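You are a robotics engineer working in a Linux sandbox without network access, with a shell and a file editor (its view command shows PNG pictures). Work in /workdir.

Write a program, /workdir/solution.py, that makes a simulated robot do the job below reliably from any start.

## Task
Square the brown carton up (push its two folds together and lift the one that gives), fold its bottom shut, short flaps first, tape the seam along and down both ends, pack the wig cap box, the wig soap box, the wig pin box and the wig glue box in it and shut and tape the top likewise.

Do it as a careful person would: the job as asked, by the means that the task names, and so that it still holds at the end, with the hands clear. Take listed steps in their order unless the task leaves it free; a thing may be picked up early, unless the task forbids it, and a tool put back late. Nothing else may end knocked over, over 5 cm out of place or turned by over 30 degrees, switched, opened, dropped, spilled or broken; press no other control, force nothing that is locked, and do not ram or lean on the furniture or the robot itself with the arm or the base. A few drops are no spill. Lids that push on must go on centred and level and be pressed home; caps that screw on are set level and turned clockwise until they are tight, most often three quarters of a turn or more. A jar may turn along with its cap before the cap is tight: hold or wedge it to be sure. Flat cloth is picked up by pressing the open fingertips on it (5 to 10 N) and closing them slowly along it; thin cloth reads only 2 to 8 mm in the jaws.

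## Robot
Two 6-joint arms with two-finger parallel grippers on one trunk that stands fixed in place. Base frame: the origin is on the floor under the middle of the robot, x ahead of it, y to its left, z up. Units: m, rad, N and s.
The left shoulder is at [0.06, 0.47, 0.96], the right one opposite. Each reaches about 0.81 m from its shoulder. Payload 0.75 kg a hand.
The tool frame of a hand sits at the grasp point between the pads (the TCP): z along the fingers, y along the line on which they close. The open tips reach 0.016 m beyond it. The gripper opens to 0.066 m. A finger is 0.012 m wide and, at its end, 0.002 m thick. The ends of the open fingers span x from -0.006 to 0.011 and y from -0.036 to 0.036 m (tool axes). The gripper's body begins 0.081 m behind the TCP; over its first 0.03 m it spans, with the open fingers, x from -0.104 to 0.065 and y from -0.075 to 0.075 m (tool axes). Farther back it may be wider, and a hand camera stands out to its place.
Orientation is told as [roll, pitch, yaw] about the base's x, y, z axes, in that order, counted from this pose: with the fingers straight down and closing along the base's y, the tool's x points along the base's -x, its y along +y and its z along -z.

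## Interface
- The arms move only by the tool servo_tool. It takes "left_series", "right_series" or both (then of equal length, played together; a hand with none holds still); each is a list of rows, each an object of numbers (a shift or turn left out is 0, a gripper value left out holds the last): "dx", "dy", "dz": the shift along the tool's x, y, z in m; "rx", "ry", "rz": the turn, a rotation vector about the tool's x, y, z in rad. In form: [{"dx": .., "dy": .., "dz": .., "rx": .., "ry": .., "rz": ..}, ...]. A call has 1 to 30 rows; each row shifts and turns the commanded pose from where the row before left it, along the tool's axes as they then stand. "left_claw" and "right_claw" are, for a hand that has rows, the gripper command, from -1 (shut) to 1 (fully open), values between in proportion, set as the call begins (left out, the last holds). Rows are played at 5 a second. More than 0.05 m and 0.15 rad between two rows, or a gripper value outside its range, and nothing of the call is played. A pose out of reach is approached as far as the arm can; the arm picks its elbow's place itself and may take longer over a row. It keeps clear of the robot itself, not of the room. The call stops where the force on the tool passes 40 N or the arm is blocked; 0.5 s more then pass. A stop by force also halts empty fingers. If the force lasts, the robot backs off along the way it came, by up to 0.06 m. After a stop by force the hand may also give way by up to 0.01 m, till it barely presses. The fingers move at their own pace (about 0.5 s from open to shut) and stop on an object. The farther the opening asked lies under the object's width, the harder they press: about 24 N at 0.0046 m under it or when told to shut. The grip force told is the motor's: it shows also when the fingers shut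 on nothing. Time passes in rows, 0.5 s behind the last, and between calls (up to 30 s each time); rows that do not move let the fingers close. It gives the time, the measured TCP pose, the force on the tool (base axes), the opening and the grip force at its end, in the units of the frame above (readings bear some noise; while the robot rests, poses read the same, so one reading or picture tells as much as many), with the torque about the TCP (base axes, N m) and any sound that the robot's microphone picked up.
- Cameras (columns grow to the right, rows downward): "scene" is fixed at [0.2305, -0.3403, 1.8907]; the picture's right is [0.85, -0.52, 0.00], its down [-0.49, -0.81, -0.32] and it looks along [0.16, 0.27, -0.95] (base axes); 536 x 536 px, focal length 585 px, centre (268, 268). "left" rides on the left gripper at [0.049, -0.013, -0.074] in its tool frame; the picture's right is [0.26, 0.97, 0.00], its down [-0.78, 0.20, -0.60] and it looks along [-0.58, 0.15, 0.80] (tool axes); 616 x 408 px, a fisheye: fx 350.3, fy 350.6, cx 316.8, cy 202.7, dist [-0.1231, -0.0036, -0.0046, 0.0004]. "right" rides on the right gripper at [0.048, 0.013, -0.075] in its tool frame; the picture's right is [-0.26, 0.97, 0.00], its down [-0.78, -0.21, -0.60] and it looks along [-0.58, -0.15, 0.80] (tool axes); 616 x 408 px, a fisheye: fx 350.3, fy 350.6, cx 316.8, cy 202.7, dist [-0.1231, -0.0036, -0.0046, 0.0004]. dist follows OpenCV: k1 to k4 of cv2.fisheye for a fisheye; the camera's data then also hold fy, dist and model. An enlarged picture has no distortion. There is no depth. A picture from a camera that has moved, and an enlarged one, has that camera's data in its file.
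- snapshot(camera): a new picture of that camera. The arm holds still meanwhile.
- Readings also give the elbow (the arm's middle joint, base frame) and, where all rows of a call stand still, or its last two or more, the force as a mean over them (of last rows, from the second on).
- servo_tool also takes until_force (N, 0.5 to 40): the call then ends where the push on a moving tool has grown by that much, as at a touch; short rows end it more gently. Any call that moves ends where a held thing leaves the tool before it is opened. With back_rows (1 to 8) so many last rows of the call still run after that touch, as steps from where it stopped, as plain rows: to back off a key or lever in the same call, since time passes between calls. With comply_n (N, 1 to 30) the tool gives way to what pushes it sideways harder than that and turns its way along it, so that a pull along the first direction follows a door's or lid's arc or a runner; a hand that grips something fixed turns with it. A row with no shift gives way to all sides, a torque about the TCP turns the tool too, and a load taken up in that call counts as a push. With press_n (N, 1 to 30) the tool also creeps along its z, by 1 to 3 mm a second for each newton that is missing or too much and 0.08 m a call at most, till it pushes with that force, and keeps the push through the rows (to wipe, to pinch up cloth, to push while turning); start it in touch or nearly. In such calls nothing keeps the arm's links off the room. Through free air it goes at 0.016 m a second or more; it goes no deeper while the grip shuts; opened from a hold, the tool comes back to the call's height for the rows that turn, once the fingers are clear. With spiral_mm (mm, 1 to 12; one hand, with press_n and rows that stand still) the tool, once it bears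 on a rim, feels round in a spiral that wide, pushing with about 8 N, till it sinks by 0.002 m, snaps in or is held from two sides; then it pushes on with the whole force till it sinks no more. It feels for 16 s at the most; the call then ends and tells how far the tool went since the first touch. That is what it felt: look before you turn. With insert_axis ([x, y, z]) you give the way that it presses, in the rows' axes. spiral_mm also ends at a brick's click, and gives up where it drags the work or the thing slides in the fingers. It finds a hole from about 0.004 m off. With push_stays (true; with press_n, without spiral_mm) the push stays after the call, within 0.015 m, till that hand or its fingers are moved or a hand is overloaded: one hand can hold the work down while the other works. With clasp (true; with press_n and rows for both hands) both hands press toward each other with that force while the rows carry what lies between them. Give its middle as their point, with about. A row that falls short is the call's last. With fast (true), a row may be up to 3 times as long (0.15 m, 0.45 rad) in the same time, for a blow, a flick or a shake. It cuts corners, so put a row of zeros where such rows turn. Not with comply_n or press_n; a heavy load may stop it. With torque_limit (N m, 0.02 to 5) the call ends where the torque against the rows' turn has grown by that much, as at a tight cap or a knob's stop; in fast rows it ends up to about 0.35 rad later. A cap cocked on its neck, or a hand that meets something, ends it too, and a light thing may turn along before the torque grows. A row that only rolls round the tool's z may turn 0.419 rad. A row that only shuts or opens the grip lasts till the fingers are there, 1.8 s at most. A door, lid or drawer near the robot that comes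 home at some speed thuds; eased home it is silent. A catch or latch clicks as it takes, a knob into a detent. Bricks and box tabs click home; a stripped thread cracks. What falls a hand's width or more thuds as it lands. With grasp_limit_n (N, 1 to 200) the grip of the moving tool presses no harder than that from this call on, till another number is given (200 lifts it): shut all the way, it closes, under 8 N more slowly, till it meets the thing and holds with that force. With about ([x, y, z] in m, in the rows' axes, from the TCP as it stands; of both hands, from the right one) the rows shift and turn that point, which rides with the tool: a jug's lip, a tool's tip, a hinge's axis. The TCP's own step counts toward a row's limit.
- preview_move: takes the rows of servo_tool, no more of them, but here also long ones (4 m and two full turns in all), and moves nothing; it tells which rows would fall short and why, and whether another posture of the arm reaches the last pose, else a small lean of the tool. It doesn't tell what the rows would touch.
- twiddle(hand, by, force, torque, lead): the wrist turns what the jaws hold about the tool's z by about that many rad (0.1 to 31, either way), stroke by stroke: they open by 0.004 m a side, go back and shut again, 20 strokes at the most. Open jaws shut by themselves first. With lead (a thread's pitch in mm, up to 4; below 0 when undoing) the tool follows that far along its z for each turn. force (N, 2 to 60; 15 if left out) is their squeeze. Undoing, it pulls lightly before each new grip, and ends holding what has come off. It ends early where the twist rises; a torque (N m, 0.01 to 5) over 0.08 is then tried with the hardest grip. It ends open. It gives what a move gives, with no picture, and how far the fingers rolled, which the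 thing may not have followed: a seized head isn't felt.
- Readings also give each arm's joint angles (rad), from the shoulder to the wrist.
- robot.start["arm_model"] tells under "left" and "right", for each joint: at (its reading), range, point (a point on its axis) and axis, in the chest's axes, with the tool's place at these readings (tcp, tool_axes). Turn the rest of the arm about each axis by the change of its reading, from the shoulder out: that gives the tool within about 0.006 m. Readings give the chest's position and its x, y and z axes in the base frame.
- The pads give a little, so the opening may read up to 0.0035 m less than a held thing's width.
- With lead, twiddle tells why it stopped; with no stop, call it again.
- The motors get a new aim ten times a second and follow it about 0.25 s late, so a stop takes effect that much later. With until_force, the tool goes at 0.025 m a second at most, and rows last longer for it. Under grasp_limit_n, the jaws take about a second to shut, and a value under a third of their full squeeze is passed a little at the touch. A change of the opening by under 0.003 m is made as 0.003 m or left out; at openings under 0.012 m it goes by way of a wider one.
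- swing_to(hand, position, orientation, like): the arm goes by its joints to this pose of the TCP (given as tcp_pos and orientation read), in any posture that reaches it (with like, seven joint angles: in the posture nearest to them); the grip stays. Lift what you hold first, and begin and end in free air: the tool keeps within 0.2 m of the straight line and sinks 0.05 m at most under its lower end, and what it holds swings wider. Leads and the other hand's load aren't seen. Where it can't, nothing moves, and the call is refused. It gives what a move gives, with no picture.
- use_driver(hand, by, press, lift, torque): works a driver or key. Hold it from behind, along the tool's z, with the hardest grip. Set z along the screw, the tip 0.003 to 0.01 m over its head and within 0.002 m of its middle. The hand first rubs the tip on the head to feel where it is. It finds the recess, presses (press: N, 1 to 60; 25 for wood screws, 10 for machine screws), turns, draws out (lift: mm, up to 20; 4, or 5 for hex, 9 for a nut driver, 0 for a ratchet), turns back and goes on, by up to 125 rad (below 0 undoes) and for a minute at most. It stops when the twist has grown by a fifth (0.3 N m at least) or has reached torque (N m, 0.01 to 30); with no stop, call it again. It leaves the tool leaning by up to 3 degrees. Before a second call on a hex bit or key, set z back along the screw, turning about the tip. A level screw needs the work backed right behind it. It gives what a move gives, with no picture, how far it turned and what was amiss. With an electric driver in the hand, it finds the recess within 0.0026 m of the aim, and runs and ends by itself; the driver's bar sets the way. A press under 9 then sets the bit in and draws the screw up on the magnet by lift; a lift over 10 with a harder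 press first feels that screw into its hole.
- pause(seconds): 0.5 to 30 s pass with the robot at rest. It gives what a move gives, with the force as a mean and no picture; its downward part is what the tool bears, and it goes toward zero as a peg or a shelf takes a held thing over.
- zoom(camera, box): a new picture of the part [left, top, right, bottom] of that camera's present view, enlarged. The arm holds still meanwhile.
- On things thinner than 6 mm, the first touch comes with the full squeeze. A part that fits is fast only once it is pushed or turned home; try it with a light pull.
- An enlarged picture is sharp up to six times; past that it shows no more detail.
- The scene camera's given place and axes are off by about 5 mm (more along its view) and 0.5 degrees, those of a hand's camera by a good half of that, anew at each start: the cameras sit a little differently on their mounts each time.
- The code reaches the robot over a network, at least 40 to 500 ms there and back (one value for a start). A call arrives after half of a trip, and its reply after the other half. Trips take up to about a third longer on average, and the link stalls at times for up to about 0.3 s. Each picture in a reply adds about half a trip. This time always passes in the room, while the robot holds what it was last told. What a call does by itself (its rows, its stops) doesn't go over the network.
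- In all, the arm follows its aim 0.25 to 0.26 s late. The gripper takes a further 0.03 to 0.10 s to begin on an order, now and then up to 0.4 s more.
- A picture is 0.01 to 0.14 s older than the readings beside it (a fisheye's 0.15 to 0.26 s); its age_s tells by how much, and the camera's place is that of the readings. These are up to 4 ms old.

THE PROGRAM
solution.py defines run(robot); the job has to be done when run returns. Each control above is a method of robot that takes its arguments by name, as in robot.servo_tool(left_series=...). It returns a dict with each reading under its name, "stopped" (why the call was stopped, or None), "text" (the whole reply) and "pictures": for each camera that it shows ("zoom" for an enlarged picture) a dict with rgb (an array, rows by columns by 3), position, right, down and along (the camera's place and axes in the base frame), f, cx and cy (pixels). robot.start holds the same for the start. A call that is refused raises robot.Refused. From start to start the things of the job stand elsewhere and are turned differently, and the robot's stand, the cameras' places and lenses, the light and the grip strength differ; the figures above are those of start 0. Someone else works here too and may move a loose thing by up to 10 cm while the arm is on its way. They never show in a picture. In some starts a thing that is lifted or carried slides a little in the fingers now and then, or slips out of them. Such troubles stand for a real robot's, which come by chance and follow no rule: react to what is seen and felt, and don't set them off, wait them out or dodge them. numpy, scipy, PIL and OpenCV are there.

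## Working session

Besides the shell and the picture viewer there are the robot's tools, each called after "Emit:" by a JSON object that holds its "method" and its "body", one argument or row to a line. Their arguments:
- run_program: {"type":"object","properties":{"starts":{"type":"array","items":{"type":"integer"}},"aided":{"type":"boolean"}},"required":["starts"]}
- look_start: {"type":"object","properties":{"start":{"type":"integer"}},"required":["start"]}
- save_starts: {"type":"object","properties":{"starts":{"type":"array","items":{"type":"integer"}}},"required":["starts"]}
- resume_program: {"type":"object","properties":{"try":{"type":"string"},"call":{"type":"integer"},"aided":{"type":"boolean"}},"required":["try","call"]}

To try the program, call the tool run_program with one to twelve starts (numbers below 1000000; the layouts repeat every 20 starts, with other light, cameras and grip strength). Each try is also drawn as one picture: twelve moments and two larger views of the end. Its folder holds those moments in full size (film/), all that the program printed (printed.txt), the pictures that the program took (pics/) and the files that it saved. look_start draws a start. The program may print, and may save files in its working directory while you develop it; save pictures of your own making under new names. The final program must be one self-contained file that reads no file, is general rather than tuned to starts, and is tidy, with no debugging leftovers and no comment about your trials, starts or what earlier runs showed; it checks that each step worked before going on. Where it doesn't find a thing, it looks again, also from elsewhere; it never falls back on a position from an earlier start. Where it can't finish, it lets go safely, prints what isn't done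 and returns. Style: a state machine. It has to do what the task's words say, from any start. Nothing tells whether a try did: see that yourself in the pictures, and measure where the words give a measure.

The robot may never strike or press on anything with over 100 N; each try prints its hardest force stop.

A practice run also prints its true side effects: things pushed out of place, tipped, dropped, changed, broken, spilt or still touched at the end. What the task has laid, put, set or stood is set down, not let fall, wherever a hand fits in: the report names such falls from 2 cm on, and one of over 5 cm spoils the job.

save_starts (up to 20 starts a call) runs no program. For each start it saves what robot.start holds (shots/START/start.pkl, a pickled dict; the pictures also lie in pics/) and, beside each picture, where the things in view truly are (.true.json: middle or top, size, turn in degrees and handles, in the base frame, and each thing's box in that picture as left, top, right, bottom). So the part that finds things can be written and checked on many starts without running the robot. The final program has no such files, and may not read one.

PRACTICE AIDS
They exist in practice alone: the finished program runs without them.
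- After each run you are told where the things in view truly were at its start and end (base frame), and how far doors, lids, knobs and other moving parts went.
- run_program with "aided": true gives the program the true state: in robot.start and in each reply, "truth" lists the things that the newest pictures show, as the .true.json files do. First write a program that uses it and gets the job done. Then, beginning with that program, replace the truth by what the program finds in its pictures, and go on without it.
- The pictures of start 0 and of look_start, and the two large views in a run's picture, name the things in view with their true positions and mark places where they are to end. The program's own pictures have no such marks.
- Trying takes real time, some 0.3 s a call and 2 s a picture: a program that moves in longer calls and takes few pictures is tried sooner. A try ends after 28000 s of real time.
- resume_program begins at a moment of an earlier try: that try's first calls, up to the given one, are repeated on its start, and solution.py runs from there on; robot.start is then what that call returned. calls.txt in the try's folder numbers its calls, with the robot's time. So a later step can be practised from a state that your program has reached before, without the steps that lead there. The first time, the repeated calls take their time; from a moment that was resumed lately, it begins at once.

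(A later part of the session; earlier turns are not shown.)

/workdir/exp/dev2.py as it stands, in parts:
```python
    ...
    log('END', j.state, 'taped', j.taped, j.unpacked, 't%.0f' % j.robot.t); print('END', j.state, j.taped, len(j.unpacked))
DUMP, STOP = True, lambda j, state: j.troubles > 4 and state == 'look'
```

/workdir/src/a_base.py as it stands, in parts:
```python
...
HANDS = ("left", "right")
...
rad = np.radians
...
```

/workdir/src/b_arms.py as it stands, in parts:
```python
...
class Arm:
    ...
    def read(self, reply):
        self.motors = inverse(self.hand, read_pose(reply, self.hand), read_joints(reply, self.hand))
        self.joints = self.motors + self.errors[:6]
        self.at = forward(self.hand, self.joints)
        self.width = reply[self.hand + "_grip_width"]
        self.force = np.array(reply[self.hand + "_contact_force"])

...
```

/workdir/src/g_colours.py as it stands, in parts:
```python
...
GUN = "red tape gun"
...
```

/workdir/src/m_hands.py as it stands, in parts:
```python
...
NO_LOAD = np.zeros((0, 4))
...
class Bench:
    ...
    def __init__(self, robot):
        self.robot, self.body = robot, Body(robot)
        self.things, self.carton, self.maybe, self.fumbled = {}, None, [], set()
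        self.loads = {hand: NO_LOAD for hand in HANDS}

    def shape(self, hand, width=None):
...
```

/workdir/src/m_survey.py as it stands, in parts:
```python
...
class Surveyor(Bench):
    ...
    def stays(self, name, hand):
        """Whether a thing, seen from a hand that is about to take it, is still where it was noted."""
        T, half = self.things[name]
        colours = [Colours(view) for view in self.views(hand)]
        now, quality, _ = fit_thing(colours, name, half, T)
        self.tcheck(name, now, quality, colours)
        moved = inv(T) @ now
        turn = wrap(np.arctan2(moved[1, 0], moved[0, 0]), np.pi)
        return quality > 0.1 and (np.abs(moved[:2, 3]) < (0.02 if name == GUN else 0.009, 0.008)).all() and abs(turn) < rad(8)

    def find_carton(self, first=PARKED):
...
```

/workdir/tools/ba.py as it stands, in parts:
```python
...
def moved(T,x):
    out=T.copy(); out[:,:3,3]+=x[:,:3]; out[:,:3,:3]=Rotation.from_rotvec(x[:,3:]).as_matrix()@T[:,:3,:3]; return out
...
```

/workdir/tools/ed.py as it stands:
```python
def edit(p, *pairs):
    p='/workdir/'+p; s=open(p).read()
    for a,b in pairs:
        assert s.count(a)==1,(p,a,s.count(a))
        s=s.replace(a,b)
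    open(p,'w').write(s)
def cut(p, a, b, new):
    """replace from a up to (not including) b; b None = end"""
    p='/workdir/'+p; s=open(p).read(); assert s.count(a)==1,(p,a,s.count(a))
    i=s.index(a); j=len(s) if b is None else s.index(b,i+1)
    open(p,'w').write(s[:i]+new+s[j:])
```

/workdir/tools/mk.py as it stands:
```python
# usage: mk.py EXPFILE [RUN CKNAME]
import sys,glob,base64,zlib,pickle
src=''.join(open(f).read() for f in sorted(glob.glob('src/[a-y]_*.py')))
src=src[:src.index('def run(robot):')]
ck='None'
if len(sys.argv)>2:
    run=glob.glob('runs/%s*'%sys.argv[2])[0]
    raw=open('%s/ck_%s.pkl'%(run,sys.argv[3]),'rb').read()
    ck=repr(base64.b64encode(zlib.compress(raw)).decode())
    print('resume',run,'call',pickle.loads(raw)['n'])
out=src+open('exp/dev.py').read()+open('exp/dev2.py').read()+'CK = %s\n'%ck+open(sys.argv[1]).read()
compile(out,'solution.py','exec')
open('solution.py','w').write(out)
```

```bash
cd /workdir && cat > /tmp/e.py <<'E'
exec(open('/workdir/tools/ed.py').read())
edit('src/m_hands.py',("        self.loads = {hand: NO_LOAD for hand in HANDS}\n","        self.loads, self.alarms = {hand: NO_LOAD for hand in HANDS}, Counter()\n"))
edit('src/m_survey.py',("""is still where it was noted.\"\"\"
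""","""is still where it was noted; each alarm widens the limits.\"\"\"
"""),
("""        return quality > 0.1 and (np.abs(moved[:2, 3]) < (0.02 if name == GUN else 0.009, 0.008)).all() and abs(turn) < rad(8)
""","""        limits = np.array([0.02 if name == GUN else 0.009, 0.008, rad(8)]) * (1 + self.alarms[name] / 2)
        there = quality > 0.1 and (np.abs([*moved[:2, 3], turn]) < limits).all()
        self.alarms[name] += not there
        return there
"""))
E
python3 /tmp/e.py; (for s in 3 6; do python3 tools/dry.py $s > /tmp/d$s.txt 2>&1 & done; wait); tail -12 /tmp/d3.txt | cut -c1-200; tail -12 /tmp/d6.txt | cut -c1-200; cat tools/dryall.sh
```

```text
layout 3 [0.5   0.265]
  tape [0.384 0.129] pack [0.37 0.08] drag [-0.095  0.015]
  park            6s cpu 0.3 tl 10 
  stow_box cap   11s cpu 0.4 R 18 
  stow_box soa   14s cpu 0.4 R 12 
  stow_box pin   13s cpu 0.2 R 18 
  total 819 s, cpu 19
layout 6 [0.35  0.265]
  tape [0.389 0.109] pack [0.375 0.06 ] drag [ 0.04  -0.006]
  return_gun     17s cpu 0.1 l:trunk -7 
  park            9s cpu 0.3 tl 10; l:trunk 2 
  spread_flaps   15s cpu 0.4 arms -0 
  stow_box pin   14s cpu 0.4 R 12 
  return_gun     17s cpu 0.1 l:trunk -7 
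  total 810 s, cpu 20
cd /workdir; (python3 tools/dry.py 0 1 2 3 4 5 6 7 8 9 > /tmp/d1.txt 2>&1 & python3 tools/dry.py 10 11 12 13 14 15 16 17 18 19 > /tmp/d2.txt 2>&1; wait); cat /tmp/d1.txt /tmp/d2.txt | grep -v total | sed 's/ cpu [0-9.]*//; s/  */ /g' | cut -c1-150
```

```bash
cd /workdir && sed -i 's/j.troubles > 4 and/j.troubles > 7 and/' exp/dev2.py && cat exp/x1.py && python3 tools/mk.py exp/x1.py && cp -r src keep/src_101; df -h /workdir | tail -1
```

```text
/dev/vda        252G  4.8G   77G   6% /
```

Emit:
{"method": "run_program", "body": {
  "starts": [43,46,44,47,31,35,36,38,39,48],
  "aided": true
}}

```text
start 43: the program ran to its end; ended at 433 s after 195 calls; force stops 4, the hardest at 40 N; side effects: none; picture: runs/101_start43/film.png
truly, at the start (base frame, m): brown carton middle [0.5, 0.265, 0.742], turned -90.0 degrees; wig cap box middle [0.386, -0.088, 0.761], turned -92.0 degrees; brown carton inside top [0.456, 0.265, 0.818], turned -90.0 degrees; wig soap box middle [0.472, -0.087, 0.76], turned -90.0 degrees; wig pin box middle [0.554, -0.087, 0.758], turned -89.0 degrees; wig glue box middle [0.626, -0.086, 0.759], turned -87.0 degrees; brown carton left bottom flap middle [0.415, 0.3, 0.748], turned to 0.0 degrees (shut 90.0, open 0.0); brown carton front bottom flap middle [0.411, 0.265, 0.742], turned to 0.0 degrees (shut 90.0, open 0.0); brown carton left wall middle [0.5, 0.3, 0.748], turned to 2.0 degrees (shut 90.0, open 0.0); brown carton back bottom flap middle [0.411, 0.115, 0.751], turned to 0.0 degrees (shut 90.0, open 0.0); order tray middle [0.506, -0.087, 0.745], turned -90.0 degrees; brown carton right bottom flap middle [0.415, 0.08, 0.744], turned to -0.0 degrees (shut 90.0, open 0.0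); brown carton left top flap middle [0.585, 0.3, 0.748], turned to 0.0 degrees (shut 90.0, open 0.0); brown carton back wall middle [0.5, 0.115, 0.751], turned to 178.0 degrees (shut 90.0, open 0.0); brown carton front top flap middle [0.589, 0.265, 0.742], turned to 0.0 degrees (shut 90.0, open 0.0); red tape gun middle [0.502, 0.509, 0.773], turned -2.0 degrees
truly, at the end (base frame, m): brown carton middle [0.417, 0.292, 0.742], turned -93.0 degrees; wig cap box middle [0.386, -0.088, 0.761], turned -92.0 degrees; brown carton inside top [0.373, 0.294, 0.819], turned -93.0 degrees; wig soap box middle [0.472, -0.088, 0.76], turned -90.0 degrees; wig pin box middle [0.554, -0.087, 0.758], turned -89.0 degrees; wig glue box middle [0.625, -0.086, 0.759], turned -87.0 degrees; brown carton left bottom flap middle [0.334, 0.331, 0.748], turned to 0.4 degrees (shut 90.0, open 0.0); brown carton right bottom flap middle [0.324, 0.111, 0.744], turned to -0.0 degrees (shut 90.0, open 0.0); brown carton left wall middle [0.419, 0.327, 0.748], turned to 2.0 degrees (shut 90.0, open 0.0); brown carton front bottom flap middle [0.329, 0.296, 0.742], turned to -0.0 degrees (shut 90.0, open 0.0); brown carton right wall middle [0.408, 0.107, 0.744], turned to 2.0 degrees (shut 90.0, open 0.0); red tape gun middle [0.502, 0.509, 0.773], turned -2.0 degrees; brown carton back bottom flap middle [0.321, 0.146, 0.751], turned to 0.4 degrees (shut 90.0, open 0.0); brown carton back wall middle [0.41, 0.142, 0.751], turned to 178.0 degrees (shut 90.0, open 0.0); packing tray middle [0.506, 0.508, 0.745], turned -92.0 degrees; order tray middle [0.506, -0.087, 0.745], turned -90.0 degrees
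truly, parts that move: brown carton left bottom flap turns from 90 (shut) to 0 (open) degrees: 0 at the start, 0 to 0.4 on the way, 0.4 at the end; brown carton front bottom flap turns from 90 (shut) to 0 (open) degrees: 0 at the start, 0 to 0 on the way, -0 at the end; brown carton left wall turns from 90 (shut) to 0 (open) degrees: 2 at the start, 2 to 15.4 on the way, 2 at the end; brown carton back bottom flap turns from 90 (shut) to 0 (open) degrees: 0 at the start, 0 to 0.5 on the way, 0.4 at the end; brown carton right bottom flap turns from 90 (shut) to 0 (open) degrees: -0 at the start, -0.1 to -0 on the way, -0 at the end; brown carton left top flap turns from 90 (shut) to 0 (open) degrees: 0 at the start, 0 to 0.3 on the way, 0.3 at the end; brown carton back wall turns from 90 (shut) to 0 (open) degrees: 178 at the start, 164.6 to 178 on the way, 178 at the end; brown carton front top flap turns from 90 (shut) to 0 (open) degrees: 0 at the start, 0 to 0.2 on the way, 0 at the end
Stopped before 'square_up' (last trouble: a move was stopped: stopped in row 3 (right hand): the force on the tool passed its limit at 40 N (the readings are from after the stop); the commanded pose is now the measured one). Not done: shutting and taping the bottom, packing the wig cap box, packing the wig soap box, packing the wig pin box, packing the wig glue box, shutting and taping the top.
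END square_up 0 4

start 46: the program ran to its end; ended at 383 s after 201 calls; force stops 4, the hardest at 40 N; side effects: none; picture: runs/101_start46/film.png
truly, at the start (base frame, m): wig cap box middle [0.219, -0.114, 0.761], turned -91.0 degrees; brown carton inside top [0.306, 0.265, 0.818], turned -90.0 degrees; wig soap box middle [0.305, -0.112, 0.76], turned -89.0 degrees; wig pin box middle [0.387, -0.109, 0.758], turned -87.0 degrees; wig glue box middle [0.459, -0.107, 0.759], turned -86.0 degrees; order tray middle [0.339, -0.111, 0.745], turned -88.0 degrees; brown carton right wall middle [0.35, 0.08, 0.744], turned to 2.0 degrees (shut 90.0, open 0.0); brown carton back wall middle [0.35, 0.115, 0.751], turned to 178.0 degrees (shut 90.0, open 0.0); brown carton right bottom flap middle [0.265, 0.08, 0.744], turned to -0.0 degrees (shut 90.0, open 0.0); brown carton back bottom flap middle [0.261, 0.115, 0.751], turned to 0.0 degrees (shut 90.0, open 0.0); brown carton back top flap middle [0.439, 0.115, 0.751], turned to 0.0 degrees (shut 90.0, open 0.0); brown carton left top flap middle [0.435, 0.3, 0.748], turned to 0.0 degrees (shut 90.0, open 0.0); red tape gun middle [0.362, 0.507, 0.773], turned -2.0 degrees; brown carton left wall middle [0.35, 0.3, 0.748], turned to 2.0 degrees (shut 90.0, open 0.0); brown carton front top flap middle [0.439, 0.265, 0.742], turned to 0.0 degrees (shut 90.0, open 0.0); carton leaflet middle [0.674, 0.241, 0.873], turned -93.0 degrees
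truly, at the end (base frame, m): brown carton middle [0.4, 0.262, 0.742], turned -93.0 degrees; wig cap box middle [0.219, -0.114, 0.761], turned -91.0 degrees; brown carton inside top [0.355, 0.265, 0.818], turned -93.0 degrees; wig soap box middle [0.305, -0.112, 0.76], turned -89.0 degrees; wig pin box middle [0.387, -0.109, 0.758], turned -87.0 degrees; wig glue box middle [0.459, -0.107, 0.759], turned -86.0 degrees; red tape gun middle [0.362, 0.507, 0.773], turned -2.0 degrees; packing tray middle [0.367, 0.507, 0.745], turned -92.0 degrees; order tray middle [0.339, -0.111, 0.745], turned -88.0 degrees; brown carton left bottom flap middle [0.317, 0.302, 0.75], turned to 0.0 degrees (shut 90.0, open 0.0); brown carton right bottom flap middle [0.305, 0.082, 0.747], turned to 0.5 degrees (shut 90.0, open 0.0); brown carton left wall middle [0.402, 0.297, 0.75], turned to 3.4 degrees (shut 90.0, open 0.0); brown carton right wall middle [0.39, 0.077, 0.746], turned to 3.4 degrees (shut 90.0, open 0.0); brown carton back bottom flap middle [0.303, 0.117, 0.755], turned to -0.1 degrees (shut 90.0, open 0.0); brown carton front bottom flap middle [0.311, 0.267, 0.742], turned to 0.4 degrees (shut 90.0, open 0.0); brown carton back wall middle [0.392, 0.113, 0.755], turned to 176.6 degrees (shut 90.0, open 0.0)
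truly, parts that move: brown carton right wall turns from 90 (shut) to 0 (open) degrees: 2 at the start, 2 to 18.5 on the way, 3.4 at the end; brown carton back wall turns from 90 (shut) to 0 (open) degrees: 178 at the start, 161.5 to 178 on the way, 176.6 at the end; brown carton right bottom flap turns from 90 (shut) to 0 (open) degrees: -0 at the start, -0 to 0.5 on the way, 0.5 at the end; brown carton back bottom flap turns from 90 (shut) to 0 (open) degrees: 0 at the start, -0.1 to 0 on the way, -0.1 at the end; brown carton back top flap turns from 90 (shut) to 0 (open) degrees: 0 at the start, 0 to 0.5 on the way, 0.4 at the end; brown carton left top flap turns from 90 (shut) to 0 (open) degrees: 0 at the start, -0.1 to 0.3 on the way, -0.1 at the end; brown carton left wall turns from 90 (shut) to 0 (open) degrees: 2 at the start, 2 to 18.5 on the way, 3.4 at the end; brown carton front top flap turns from 90 (shut) to 0 (open) degrees: 0 at the start, 0 to 0.5 on the way, 0.5 at the end
Stopped before 'square_up' (last trouble: a move was stopped: stopped in row 4 (right hand): the force on the tool passed its limit at 40 N (the readings are from after the stop); the commanded pose is now the measured one). Not done: shutting and taping the bottom, packing the wig cap box, packing the wig soap box, packing the wig pin box, packing the wig glue box, shutting and taping the top.
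END square_up 0 4

start 44: the program ran to its end; ended at 1057 s after 596 calls; force stops 0; side effects: none; picture: runs/101_start44/film.png
truly, at the start (base frame, m): brown carton middle [0.45, 0.215, 0.742], turned -90.0 degrees; wig cap box middle [0.344, -0.198, 0.761], turned -81.0 degrees; brown carton inside top [0.405, 0.215, 0.818], turned -90.0 degrees; wig soap box middle [0.429, -0.18, 0.76], turned -79.0 degrees; wig pin box middle [0.509, -0.164, 0.758], turned -78.0 degrees; wig glue box middle [0.58, -0.15, 0.759], turned -76.0 degrees; order tray middle [0.462, -0.174, 0.745], turned -78.0 degrees; brown carton back bottom flap middle [0.361, 0.065, 0.751], turned to 0.0 degrees (shut 90.0, open 0.0); brown carton front bottom flap middle [0.361, 0.215, 0.742], turned to 0.0 degrees (shut 90.0, open 0.0); brown carton left bottom flap middle [0.365, 0.25, 0.748], turned to 0.0 degrees (shut 90.0, open 0.0); brown carton back wall middle [0.45, 0.065, 0.751], turned to 178.0 degrees (shut 90.0, open 0.0); brown carton left wall middle [0.45, 0.25, 0.748], turned to 2.0 degrees (shut 90.0, open 0.0); brown carton back top flap middle [0.539, 0.065, 0.751], turned to 0.0 degrees (shut 90.0, open 0.0); brown carton left top flap middle [0.535, 0.25, 0.748], turned to 0.0 degrees (shut 90.0, open 0.0); brown carton front top flap middle [0.539, 0.215, 0.742], turned to 0.0 degrees (shut 90.0, open 0.0)
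truly, at the end (base frame, m): brown carton middle [0.348, 0.172, 0.792], turned 32.0 degrees; brown carton left top flap middle [0.329, 0.07, 0.839], turned to 90.1 degrees (shut 90.0, open 0.0); brown carton right top flap middle [0.455, 0.147, 0.839], turned to 90.0 degrees (shut 90.0, open 0.0); brown carton left wall middle [0.297, 0.049, 0.792], turned to 87.7 degrees (shut 90.0, open 0.0); brown carton right wall middle [0.486, 0.168, 0.792], turned to 87.7 degrees (shut 90.0, open 0.0); red tape gun middle [0.44, 0.486, 0.773], turned -8.0 degrees; brown carton front top flap middle [0.369, 0.14, 0.843], turned to 90.3 degrees (shut 90.0, open 0.0); brown carton back top flap middle [0.415, 0.077, 0.843], turned to 90.3 degrees (shut 90.0, open 0.0); packing tray middle [0.46, 0.477, 0.745], turned -98.0 degrees; brown carton back wall middle [0.435, 0.045, 0.792], turned to 92.3 degrees (shut 90.0, open 0.0); order tray middle [0.462, -0.174, 0.745], turned -78.0 degrees; carton leaflet middle [0.788, 0.147, 0.873], turned -100.0 degrees
truly, parts that move: brown carton back bottom flap turns from 90 (shut) to 0 (open) degrees: 0 at the start, -20 to 90.5 on the way, 90 at the end; brown carton front bottom flap turns from 90 (shut) to 0 (open) degrees: 0 at the start, 0 to 90.4 on the way, 90 at the end; brown carton left bottom flap turns from 90 (shut) to 0 (open) degrees: 0 at the start, 0 to 152.7 on the way, 89.7 at the end; brown carton back wall turns from 90 (shut) to 0 (open) degrees: 178 at the start, 45 to 178 on the way, 92.3 at the end; brown carton left wall turns from 90 (shut) to 0 (open) degrees: 2 at the start, 2 to 135 on the way, 87.7 at the end; brown carton back top flap turns from 90 (shut) to 0 (open) degrees: 0 at the start, -76.8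 to 90.3 on the way, 90.3 at the end; brown carton left top flap turns from 90 (shut) to 0 (open) degrees: 0 at the start, 0 to 146.3 on the way, 90.1 at the end; brown carton front top flap turns from 90 (shut) to 0 (open) degrees: 0 at the start, -66.3 to 90.3 on the way, 90.3 at the end
END done 2 0

start 47: the program ran to its end; ended at 1122 s after 587 calls; force stops 0; side effects: none; picture: runs/101_start47/film.png
truly, at the start (base frame, m): wig cap box middle [0.325, -0.231, 0.761], turned -99.0 degrees; brown carton inside top [0.405, 0.165, 0.818], turned -90.0 degrees; wig soap box middle [0.411, -0.241, 0.76], turned -97.0 degrees; wig pin box middle [0.492, -0.25, 0.758], turned -95.0 degrees; wig glue box middle [0.564, -0.258, 0.759], turned -94.0 degrees; brown carton left bottom flap middle [0.365, 0.2, 0.748], turned to 0.0 degrees (shut 90.0, open 0.0); brown carton front bottom flap middle [0.361, 0.165, 0.742], turned to 0.0 degrees (shut 90.0, open 0.0); brown carton left wall middle [0.45, 0.2, 0.748], turned to 2.0 degrees (shut 90.0, open 0.0); brown carton back bottom flap middle [0.361, 0.015, 0.751], turned to 0.0 degrees (shut 90.0, open 0.0); brown carton back wall middle [0.45, 0.015, 0.751], turned to 178.0 degrees (shut 90.0, open 0.0); brown carton left top flap middle [0.535, 0.2, 0.748], turned to 0.0 degrees (shut 90.0, open 0.0); brown carton right wall middle [0.45, -0.02, 0.744], turned to 2.0 degrees (shut 90.0, open 0.0); brown carton front top flap middle [0.539, 0.165, 0.742], turned to 0.0 degrees (shut 90.0, open 0.0); brown carton back top flap middle [0.539, 0.015, 0.751], turned to 0.0 degrees (shut 90.0, open 0.0); order tray middle [0.445, -0.244, 0.745], turned -96.0 degrees; red tape gun middle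 [0.466, 0.395, 0.773], turned 0.0 degrees
truly, at the end (base frame, m): brown carton middle [0.339, 0.168, 0.792], turned 34.0 degrees; red tape gun middle [0.45, 0.396, 0.773], turned 1.0 degrees; packing tray middle [0.47, 0.395, 0.745], turned -90.0 degrees; brown carton left top flap middle [0.323, 0.066, 0.839], turned to 90.1 degrees (shut 90.0, open 0.0); brown carton right top flap middle [0.446, 0.146, 0.839], turned to 90.2 degrees (shut 90.0, open 0.0); brown carton left wall middle [0.292, 0.043, 0.792], turned to 87.4 degrees (shut 90.0, open 0.0); brown carton right wall middle [0.477, 0.169, 0.792], turned to 87.4 degrees (shut 90.0, open 0.0); brown carton front top flap middle [0.36, 0.136, 0.843], turned to 90.3 degrees (shut 90.0, open 0.0); brown carton back top flap middle [0.409, 0.076, 0.843], turned to 90.3 degrees (shut 90.0, open 0.0); brown carton back wall middle [0.43, 0.044, 0.792], turned to 92.6 degrees (shut 90.0, open 0.0); order tray middle [0.444, -0.244, 0.745], turned -96.0 degrees; carton leaflet middle [0.795, 0.112, 0.873], turned -80.0 degrees
truly, parts that move: brown carton left bottom flap turns from 90 (shut) to 0 (open) degrees: 0 at the start, 0 to 150.1 on the way, 89.7 at the end; brown carton front bottom flap turns from 90 (shut) to 0 (open) degrees: 0 at the start, -6.2 to 90.4 on the way, 90 at the end; brown carton left wall turns from 90 (shut) to 0 (open) degrees: 2 at the start, 2 to 135 on the way, 87.4 at the end; brown carton back bottom flap turns from 90 (shut) to 0 (open) degrees: 0 at the start, -12.5 to 90.3 on the way, 90 at the end; brown carton back wall turns from 90 (shut) to 0 (open) degrees: 178 at the start, 45 to 178 on the way, 92.6 at the end; brown carton left top flap turns from 90 (shut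) to 0 (open) degrees: 0 at the start, 0 to 146.4 on the way, 90.1 at the end; brown carton right wall turns from 90 (shut) to 0 (open) degrees: 2 at the start, 2 to 135 on the way, 87.4 at the end; brown carton front top flap turns from 90 (shut) to 0 (open) degrees: 0 at the start, -71.8 to 90.4 on the way, 90.3 at the end
END done 2 0

start 31: the program ran to its end; ended at 404 s after 193 calls; force stops 3, the hardest at 40 N; side effects: none; picture: runs/101_start31/film.png
truly, at the start (base frame, m): brown carton middle [0.5, 0.215, 0.742], turned -90.0 degrees; wig cap box middle [0.383, -0.179, 0.761], turned -101.0 degrees; brown carton inside top [0.455, 0.215, 0.818], turned -90.0 degrees; wig soap box middle [0.468, -0.192, 0.76], turned -99.0 degrees; wig pin box middle [0.549, -0.204, 0.758], turned -98.0 degrees; wig glue box middle [0.62, -0.215, 0.759], turned -96.0 degrees; brown carton left bottom flap middle [0.415, 0.25, 0.748], turned to 0.0 degrees (shut 90.0, open 0.0); brown carton front bottom flap middle [0.411, 0.215, 0.742], turned to 0.0 degrees (shut 90.0, open 0.0); brown carton back bottom flap middle [0.411, 0.065, 0.751], turned to 0.0 degrees (shut 90.0, open 0.0); brown carton left wall middle [0.5, 0.25, 0.748], turned to 2.0 degrees (shut 90.0, open 0.0); brown carton back wall middle [0.5, 0.065, 0.751], turned to 178.0 degrees (shut 90.0, open 0.0); brown carton left top flap middle [0.585, 0.25, 0.748], turned to 0.0 degrees (shut 90.0, open 0.0); brown carton front top flap middle [0.589, 0.215, 0.742], turned to 0.0 degrees (shut 90.0, open 0.0); brown carton back top flap middle [0.589, 0.065, 0.751], turned to 0.0 degrees (shut 90.0, open 0.0); red tape gun middle [0.511, 0.477, 0.773], turned 8.0 degrees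; packing tray middle [0.516, 0.477, 0.745], turned -82.0 degrees
truly, at the end (base frame, m): brown carton middle [0.431, 0.195, 0.742], turned -97.0 degrees; wig cap box middle [0.383, -0.179, 0.761], turned -101.0 degrees; brown carton inside top [0.386, 0.201, 0.818], turned -97.0 degrees; wig soap box middle [0.468, -0.192, 0.76], turned -99.0 degrees; wig pin box middle [0.549, -0.204, 0.758], turned -98.0 degrees; wig glue box middle [0.62, -0.215, 0.759], turned -96.0 degrees; brown carton left bottom flap middle [0.351, 0.241, 0.748], turned to 0.1 degrees (shut 90.0, open 0.0); brown carton right bottom flap middle [0.324, 0.022, 0.744], turned to 0.0 degrees (shut 90.0, open 0.0); brown carton left wall middle [0.435, 0.23, 0.748], turned to 2.0 degrees (shut 90.0, open 0.0); brown carton right wall middle [0.408, 0.012, 0.744], turned to 2.0 degrees (shut 90.0, open 0.0); brown carton front bottom flap middle [0.343, 0.206, 0.742], turned to 0.0 degrees (shut 90.0, open 0.0); brown carton back bottom flap middle [0.324, 0.057, 0.751], turned to 0.4 degrees (shut 90.0, open 0.0); brown carton back wall middle [0.413, 0.047, 0.751], turned to 178.0 degrees (shut 90.0, open 0.0); red tape gun middle [0.511, 0.477, 0.773], turned 8.0 degrees; order tray middle [0.501, -0.197, 0.745], turned -99.0 degrees; packing tray middle [0.516, 0.477, 0.745], turned -82.0 degrees
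truly, parts that move: brown carton left bottom flap turns from 90 (shut) to 0 (open) degrees: 0 at the start, 0 to 0.1 on the way, 0.1 at the end; brown carton front bottom flap turns from 90 (shut) to 0 (open) degrees: 0 at the start, 0 to 0.1 on the way, 0 at the end; brown carton back bottom flap turns from 90 (shut) to 0 (open) degrees: 0 at the start, 0 to 0.5 on the way, 0.4 at the end; brown carton left wall turns from 90 (shut) to 0 (open) degrees: 2 at the start, 2 to 2.2 on the way, 2 at the end; brown carton back wall turns from 90 (shut) to 0 (open) degrees: 178 at the start, 177.8 to 178 on the way, 178 at the end; brown carton left top flap turns from 90 (shut) to 0 (open) degrees: 0 at the start, 0 to 0.1 on the way, 0.1 at the end; brown carton front top flap turns from 90 (shut) to 0 (open) degrees: 0 at the start, 0 to 0 on the way, 0 at the end; brown carton back top flap turns from 90 (shut) to 0 (open) degrees: 0 at the start, 0 to 0.2 on the way, 0.2 at the end
Stopped before 'square_up' (last trouble: a move was stopped: stopped in row 7 (right hand): the force on the tool passed its limit at 40 N (the readings are from after the stop); the commanded pose is now the measured one). Not done: shutting and taping the bottom, packing the wig cap box, packing the wig soap box, packing the wig pin box, packing the wig glue box, shutting and taping the top.
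END square_up 0 4

start 35: the program ran to its end; ended at 1105 s after 606 calls; force stops 0; side effects: none; picture: runs/101_start35/film.png
truly, at the start (base frame, m): brown carton middle [0.5, 0.115, 0.742], turned -90.0 degrees; wig cap box middle [0.38, -0.307, 0.761], turned -95.0 degrees; brown carton inside top [0.455, 0.115, 0.818], turned -90.0 degrees; wig soap box middle [0.466, -0.31, 0.76], turned -93.0 degrees; wig pin box middle [0.548, -0.314, 0.758], turned -92.0 degrees; wig glue box middle [0.62, -0.317, 0.759], turned -90.0 degrees; order tray middle [0.5, -0.312, 0.745], turned -93.0 degrees; brown carton right bottom flap middle [0.415, -0.07, 0.744], turned to -0.0 degrees (shut 90.0, open 0.0); brown carton right wall middle [0.5, -0.07, 0.744], turned to 2.0 degrees (shut 90.0, open 0.0); brown carton back bottom flap middle [0.411, -0.035, 0.751], turned to 0.0 degrees (shut 90.0, open 0.0); brown carton front bottom flap middle [0.411, 0.115, 0.742], turned to 0.0 degrees (shut 90.0, open 0.0); brown carton left bottom flap middle [0.415, 0.15, 0.748], turned to 0.0 degrees (shut 90.0, open 0.0); brown carton back wall middle [0.5, -0.035, 0.751], turned to 178.0 degrees (shut 90.0, open 0.0); brown carton back top flap middle [0.589, -0.035, 0.751], turned to 0.0 degrees (shut 90.0, open 0.0); brown carton left wall middle [0.5, 0.15, 0.748], turned to 2.0 degrees (shut 90.0, open 0.0); brown carton left top flap middle [0.585, 0.15, 0.748], turned to 0.0 degrees (shut 90.0, open 0.0)
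truly, at the end (base frame, m): brown carton middle [0.339, 0.16, 0.792], turned 37.0 degrees; red tape gun middle [0.501, 0.4, 0.773], turned -4.0 degrees; brown carton left top flap middle [0.329, 0.057, 0.839], turned to 90.0 degrees (shut 90.0, open 0.0); packing tray middle [0.515, 0.393, 0.745], turned -95.0 degrees; brown carton right top flap middle [0.448, 0.144, 0.839], turned to 90.0 degrees (shut 90.0, open 0.0); brown carton right wall middle [0.477, 0.169, 0.792], turned to 87.4 degrees (shut 90.0, open 0.0); brown carton left wall middle [0.299, 0.033, 0.792], turned to 87.4 degrees (shut 90.0, open 0.0); brown carton front top flap middle [0.362, 0.13, 0.843], turned to 90.3 degrees (shut 90.0, open 0.0); brown carton back top flap middle [0.414, 0.072, 0.843], turned to 90.3 degrees (shut 90.0, open 0.0); brown carton back wall middle [0.437, 0.042, 0.792], turned to 92.6 degrees (shut 90.0, open 0.0); order tray middle [0.5, -0.312, 0.745], turned -93.0 degrees
truly, parts that move: brown carton right bottom flap turns from 90 (shut) to 0 (open) degrees: -0 at the start, -0.1 to 146.7 on the way, 89.8 at the end; brown carton right wall turns from 90 (shut) to 0 (open) degrees: 2 at the start, 2 to 133.8 on the way, 87.4 at the end; brown carton back bottom flap turns from 90 (shut) to 0 (open) degrees: 0 at the start, -29 to 90.3 on the way, 90 at the end; brown carton front bottom flap turns from 90 (shut) to 0 (open) degrees: 0 at the start, -0.1 to 90.3 on the way, 90 at the end; brown carton left bottom flap turns from 90 (shut) to 0 (open) degrees: 0 at the start, 0 to 144.1 on the way, 89.7 at the end; brown carton back wall turns from 90 (shut) to 0 (open) degrees: 178 at the start, 46.2 to 178 on the way, 92.6 at the end; brown carton back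 top flap turns from 90 (shut) to 0 (open) degrees: 0 at the start, -68.5 to 90.3 on the way, 90.3 at the end; brown carton left wall turns from 90 (shut) to 0 (open) degrees: 2 at the start, 2 to 133.8 on the way, 87.4 at the end
END done 2 0

start 36: the program ran to its end; ended at 1328 s after 653 calls; force stops 3, the hardest at 40 N; side effects: none; picture: runs/101_start36/film.png
truly, at the start (base frame, m): brown carton middle [0.4, 0.215, 0.742], turned -90.0 degrees; wig cap box middle [0.295, -0.199, 0.761], turned -81.0 degrees; brown carton inside top [0.355, 0.215, 0.818], turned -90.0 degrees; wig soap box middle [0.379, -0.182, 0.76], turned -79.0 degrees; wig pin box middle [0.459, -0.166, 0.758], turned -78.0 degrees; wig glue box middle [0.53, -0.152, 0.759], turned -76.0 degrees; order tray middle [0.412, -0.176, 0.745], turned -79.0 degrees; brown carton right bottom flap middle [0.315, 0.03, 0.744], turned to -0.0 degrees (shut 90.0, open 0.0); brown carton back bottom flap middle [0.311, 0.065, 0.751], turned to 0.0 degrees (shut 90.0, open 0.0); brown carton left bottom flap middle [0.315, 0.25, 0.748], turned to 0.0 degrees (shut 90.0, open 0.0); brown carton back wall middle [0.4, 0.065, 0.751], turned to 178.0 degrees (shut 90.0, open 0.0); brown carton left wall middle [0.4, 0.25, 0.748], turned to 2.0 degrees (shut 90.0, open 0.0); brown carton front bottom flap middle [0.311, 0.215, 0.742], turned to 0.0 degrees (shut 90.0, open 0.0); brown carton left top flap middle [0.485, 0.25, 0.748], turned to 0.0 degrees (shut 90.0, open 0.0); brown carton back top flap middle [0.489, 0.065, 0.751], turned to 0.0 degrees (shut 90.0, open 0.0); brown carton front top flap middle [0.489, 0.215, 0.742], turned to 0.0 degrees (shut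 90.0, open 0.0)
truly, at the end (base frame, m): brown carton middle [0.341, 0.172, 0.792], turned 32.0 degrees; brown carton left top flap middle [0.321, 0.07, 0.839], turned to 90.1 degrees (shut 90.0, open 0.0); brown carton right top flap middle [0.447, 0.146, 0.839], turned to 90.0 degrees (shut 90.0, open 0.0); brown carton right wall middle [0.479, 0.167, 0.792], turned to 88.2 degrees (shut 90.0, open 0.0); brown carton left wall middle [0.289, 0.049, 0.792], turned to 88.2 degrees (shut 90.0, open 0.0); red tape gun middle [0.388, 0.49, 0.773], turned 3.0 degrees; brown carton front top flap middle [0.362, 0.139, 0.843], turned to 90.3 degrees (shut 90.0, open 0.0); brown carton back top flap middle [0.406, 0.076, 0.843], turned to 90.3 degrees (shut 90.0, open 0.0); packing tray middle [0.406, 0.486, 0.745], turned -90.0 degrees; brown carton back wall middle [0.427, 0.044, 0.792], turned to 91.8 degrees (shut 90.0, open 0.0); order tray middle [0.412, -0.176, 0.745], turned -79.0 degrees; carton leaflet middle [0.734, 0.171, 0.873], turned -84.0 degrees
truly, parts that move: brown carton right bottom flap turns from 90 (shut) to 0 (open) degrees: -0 at the start, -0 to 149.5 on the way, 89.7 at the end; brown carton back bottom flap turns from 90 (shut) to 0 (open) degrees: 0 at the start, -25.7 to 90.4 on the way, 90 at the end; brown carton left bottom flap turns from 90 (shut) to 0 (open) degrees: 0 at the start, 0 to 147.7 on the way, 89.7 at the end; brown carton back wall turns from 90 (shut) to 0 (open) degrees: 178 at the start, 45 to 178 on the way, 91.8 at the end; brown carton left wall turns from 90 (shut) to 0 (open) degrees: 2 at the start, 2 to 135 on the way, 88.2 at the end; brown carton front bottom flap turns from 90 (shut) to 0 (open)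 degrees: 0 at the start, 0 to 90.4 on the way, 90 at the end; brown carton left top flap turns from 90 (shut) to 0 (open) degrees: 0 at the start, 0 to 146.5 on the way, 90.1 at the end; brown carton back top flap turns from 90 (shut) to 0 (open) degrees: 0 at the start, -75.4 to 90.3 on the way, 90.3 at the end
END done 2 0

start 38: the program ran to its end; ended at 1210 s after 607 calls; force stops 0; side effects: none; picture: runs/101_start38/film.png
truly, at the start (base frame, m): brown carton middle [0.5, 0.115, 0.742], turned -90.0 degrees; wig cap box middle [0.403, -0.241, 0.761], turned -87.0 degrees; brown carton inside top [0.455, 0.115, 0.818], turned -90.0 degrees; wig soap box middle [0.489, -0.232, 0.76], turned -85.0 degrees; wig pin box middle [0.57, -0.224, 0.758], turned -83.0 degrees; wig glue box middle [0.642, -0.217, 0.759], turned -82.0 degrees; brown carton front bottom flap middle [0.411, 0.115, 0.742], turned to 0.0 degrees (shut 90.0, open 0.0); brown carton left bottom flap middle [0.415, 0.15, 0.748], turned to 0.0 degrees (shut 90.0, open 0.0); brown carton back bottom flap middle [0.411, -0.035, 0.751], turned to 0.0 degrees (shut 90.0, open 0.0); brown carton right bottom flap middle [0.415, -0.07, 0.744], turned to -0.0 degrees (shut 90.0, open 0.0); brown carton left wall middle [0.5, 0.15, 0.748], turned to 2.0 degrees (shut 90.0, open 0.0); brown carton back wall middle [0.5, -0.035, 0.751], turned to 178.0 degrees (shut 90.0, open 0.0); brown carton right wall middle [0.5, -0.07, 0.744], turned to 2.0 degrees (shut 90.0, open 0.0)
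truly, at the end (base frame, m): brown carton middle [0.344, 0.184, 0.792], turned 30.0 degrees; red tape gun middle [0.499, 0.392, 0.773], turned 4.0 degrees; packing tray middle [0.514, 0.39, 0.745], turned -88.0 degrees; brown carton left top flap middle [0.32, 0.083, 0.839], turned to 90.1 degrees (shut 90.0, open 0.0); brown carton right top flap middle [0.45, 0.154, 0.839], turned to 90.1 degrees (shut 90.0, open 0.0); brown carton left wall middle [0.288, 0.063, 0.792], turned to 87.4 degrees (shut 90.0, open 0.0); brown carton right wall middle [0.482, 0.175, 0.792], turned to 87.4 degrees (shut 90.0, open 0.0); brown carton back top flap middle [0.407, 0.087, 0.843], turned to 90.3 degrees (shut 90.0, open 0.0); brown carton front top flap middle [0.363, 0.151, 0.843], turned to 90.3 degrees (shut 90.0, open 0.0); brown carton back wall middle [0.426, 0.054, 0.792], turned to 92.6 degrees (shut 90.0, open 0.0); order tray middle [0.522, -0.229, 0.745], turned -84.0 degrees
truly, parts that move: brown carton front bottom flap turns from 90 (shut) to 0 (open) degrees: 0 at the start, 0 to 90.4 on the way, 90 at the end; brown carton left bottom flap turns from 90 (shut) to 0 (open) degrees: 0 at the start, -0.1 to 148.9 on the way, 89.7 at the end; brown carton back bottom flap turns from 90 (shut) to 0 (open) degrees: 0 at the start, -29.5 to 90.4 on the way, 90 at the end; brown carton right bottom flap turns from 90 (shut) to 0 (open) degrees: -0 at the start, -0.3 to 148.9 on the way, 89.7 at the end; brown carton left wall turns from 90 (shut) to 0 (open) degrees: 2 at the start, 2 to 135 on the way, 87.4 at the end; brown carton back wall turns from 90 (shut) to 0 (open) degrees: 178 at the start, 45 to 178 on the way, 92.6 at the end; brown carton right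 wall turns from 90 (shut) to 0 (open) degrees: 2 at the start, 2 to 135 on the way, 87.4 at the end; brown carton left top flap turns from 90 (shut) to 0 (open) degrees: 0 at the start, 0 to 146.4 on the way, 90.1 at the end
END done 2 0

start 39: the program ran to its end; ended at 1337 s after 683 calls; force stops 0; side effects: none; picture: runs/101_start39/film.png
truly, at the start (base frame, m): wig cap box middle [0.254, -0.259, 0.761], turned -90.0 degrees; brown carton inside top [0.305, 0.165, 0.818], turned -90.0 degrees; wig soap box middle [0.34, -0.256, 0.76], turned -89.0 degrees; wig pin box middle [0.422, -0.253, 0.758], turned -87.0 degrees; wig glue box middle [0.494, -0.251, 0.759], turned -86.0 degrees; brown carton right bottom flap middle [0.265, -0.02, 0.744], turned to -0.0 degrees (shut 90.0, open 0.0); brown carton back bottom flap middle [0.261, 0.015, 0.751], turned to 0.0 degrees (shut 90.0, open 0.0); brown carton right wall middle [0.35, -0.02, 0.744], turned to 2.0 degrees (shut 90.0, open 0.0); brown carton back wall middle [0.35, 0.015, 0.751], turned to 178.0 degrees (shut 90.0, open 0.0); brown carton left wall middle [0.35, 0.2, 0.748], turned to 2.0 degrees (shut 90.0, open 0.0); brown carton left bottom flap middle [0.265, 0.2, 0.748], turned to 0.0 degrees (shut 90.0, open 0.0); brown carton front bottom flap middle [0.261, 0.165, 0.742], turned to 0.0 degrees (shut 90.0, open 0.0); brown carton right top flap middle [0.435, -0.02, 0.744], turned to -0.0 degrees (shut 90.0, open 0.0); brown carton left top flap middle [0.435, 0.2, 0.748], turned to 0.0 degrees (shut 90.0, open 0.0); brown carton back top flap middle [0.439, 0.015, 0.751], turned to 0.0 degrees (shut 90.0, open 0.0); order tray middle [0.374, -0.255, 0.745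], turned -88.0 degrees
truly, at the end (base frame, m): brown carton middle [0.348, 0.166, 0.792], turned 34.0 degrees; brown carton left top flap middle [0.331, 0.064, 0.839], turned to 90.1 degrees (shut 90.0, open 0.0); brown carton right top flap middle [0.456, 0.143, 0.839], turned to 90.0 degrees (shut 90.0, open 0.0); brown carton left wall middle [0.301, 0.041, 0.792], turned to 87.5 degrees (shut 90.0, open 0.0); brown carton right wall middle [0.487, 0.165, 0.792], turned to 87.5 degrees (shut 90.0, open 0.0); red tape gun middle [0.34, 0.441, 0.773], turned -11.0 degrees; brown carton front top flap middle [0.37, 0.134, 0.843], turned to 90.3 degrees (shut 90.0, open 0.0); brown carton back top flap middle [0.418, 0.073, 0.843], turned to 90.3 degrees (shut 90.0, open 0.0); packing tray middle [0.364, 0.443, 0.745], turned -101.0 degrees; brown carton back wall middle [0.439, 0.041, 0.792], turned to 92.5 degrees (shut 90.0, open 0.0); order tray middle [0.374, -0.255, 0.745], turned -88.0 degrees; carton leaflet middle [0.697, 0.075, 0.873], turned -84.0 degrees
truly, parts that move: brown carton right bottom flap turns from 90 (shut) to 0 (open) degrees: -0 at the start, -0 to 151.1 on the way, 89.7 at the end; brown carton back bottom flap turns from 90 (shut) to 0 (open) degrees: 0 at the start, -13 to 90.4 on the way, 90 at the end; brown carton right wall turns from 90 (shut) to 0 (open) degrees: 2 at the start, 2 to 135 on the way, 87.5 at the end; brown carton back wall turns from 90 (shut) to 0 (open) degrees: 178 at the start, 45 to 178 on the way, 92.5 at the end; brown carton left wall turns from 90 (shut) to 0 (open) degrees: 2 at the start, 2 to 135 on the way, 87.5 at the end; brown carton left bottom flap turns from 90 (shut) to 0 (open) degrees: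 0 at the start, 0 to 152.4 on the way, 89.7 at the end; brown carton front bottom flap turns from 90 (shut) to 0 (open) degrees: 0 at the start, -1.7 to 90.4 on the way, 90 at the end; brown carton right top flap turns from 90 (shut) to 0 (open) degrees: -0 at the start, -0.1 to 141.1 on the way, 90 at the end
END done 2 0

start 48: the program ran to its end; ended at 339 s after 172 calls; force stops 3, the hardest at 40 N; side effects: none; picture: runs/101_start48/film.png
truly, at the start (base frame, m): brown carton middle [0.45, 0.215, 0.742], turned -90.0 degrees; wig cap box middle [0.336, -0.218, 0.761], turned -80.0 degrees; brown carton inside top [0.405, 0.215, 0.818], turned -90.0 degrees; wig soap box middle [0.42, -0.2, 0.76], turned -78.0 degrees; wig pin box middle [0.5, -0.182, 0.758], turned -77.0 degrees; wig glue box middle [0.571, -0.167, 0.759], turned -75.0 degrees; brown carton left bottom flap middle [0.365, 0.25, 0.748], turned to 0.0 degrees (shut 90.0, open 0.0); brown carton front bottom flap middle [0.361, 0.215, 0.742], turned to 0.0 degrees (shut 90.0, open 0.0); brown carton back bottom flap middle [0.361, 0.065, 0.751], turned to 0.0 degrees (shut 90.0, open 0.0); brown carton left wall middle [0.45, 0.25, 0.748], turned to 2.0 degrees (shut 90.0, open 0.0); brown carton back wall middle [0.45, 0.065, 0.751], turned to 178.0 degrees (shut 90.0, open 0.0); order tray middle [0.453, -0.193, 0.745], turned -78.0 degrees; brown carton left top flap middle [0.535, 0.25, 0.748], turned to 0.0 degrees (shut 90.0, open 0.0); brown carton front top flap middle [0.539, 0.215, 0.742], turned to 0.0 degrees (shut 90.0, open 0.0); brown carton back top flap middle [0.539, 0.065, 0.751], turned to 0.0 degrees (shut 90.0, open 0.0); red tape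 gun middle [0.458, 0.477, 0.773], turned -8.0 degrees
truly, at the end (base frame, m): brown carton middle [0.402, 0.207, 0.742], turned -92.0 degrees; wig cap box middle [0.336, -0.218, 0.761], turned -80.0 degrees; brown carton inside top [0.358, 0.209, 0.818], turned -92.0 degrees; wig soap box middle [0.42, -0.2, 0.76], turned -78.0 degrees; wig pin box middle [0.5, -0.182, 0.758], turned -77.0 degrees; wig glue box middle [0.571, -0.167, 0.759], turned -75.0 degrees; brown carton left bottom flap middle [0.319, 0.246, 0.748], turned to 0.0 degrees (shut 90.0, open 0.0); red tape gun middle [0.458, 0.477, 0.773], turned -8.0 degrees; brown carton left wall middle [0.404, 0.242, 0.748], turned to 2.0 degrees (shut 90.0, open 0.0); brown carton right bottom flap middle [0.31, 0.026, 0.744], turned to 0.0 degrees (shut 90.0, open 0.0); brown carton right wall middle [0.394, 0.022, 0.744], turned to 2.0 degrees (shut 90.0, open 0.0); packing tray middle [0.462, 0.476, 0.745], turned -98.0 degrees; brown carton back bottom flap middle [0.307, 0.061, 0.751], turned to 0.4 degrees (shut 90.0, open 0.0); brown carton front bottom flap middle [0.313, 0.211, 0.742], turned to 0.1 degrees (shut 90.0, open 0.0); order tray middle [0.453, -0.193, 0.745], turned -78.0 degrees; brown carton back wall middle [0.396, 0.058, 0.751], turned to 178.0 degrees (shut 90.0, open 0.0)
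truly, parts that move: brown carton left bottom flap turns from 90 (shut) to 0 (open) degrees: 0 at the start, 0 to 0 on the way, 0 at the end; brown carton front bottom flap turns from 90 (shut) to 0 (open) degrees: 0 at the start, 0 to 0.2 on the way, 0.1 at the end; brown carton back bottom flap turns from 90 (shut) to 0 (open) degrees: 0 at the start, 0 to 0.5 on the way, 0.4 at the end; brown carton left wall turns from 90 (shut) to 0 (open) degrees: 2 at the start, 2 to 2 on the way, 2 at the end; brown carton back wall turns from 90 (shut) to 0 (open) degrees: 178 at the start, 178 to 178 on the way, 178 at the end; brown carton left top flap turns from 90 (shut) to 0 (open) degrees: 0 at the start, 0 to 0 on the way, 0 at the end; brown carton front top flap turns from 90 (shut) to 0 (open) degrees: 0 at the start, 0 to 0.1 on the way, 0.1 at the end; brown carton back top flap turns from 90 (shut) to 0 (open) degrees: 0 at the start, 0 to 0.5 on the way, 0.4 at the end
Stopped before 'square_up' (last trouble: a move was stopped: stopped in row 9 (right hand): the force on the tool passed its limit at 40 N (the readings are from after the stop); the commanded pose is now the measured one). Not done: shutting and taping the bottom, packing the wig cap box, packing the wig soap box, packing the wig pin box, packing the wig glue box, shutting and taping the top.
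END square_up 0 4
```

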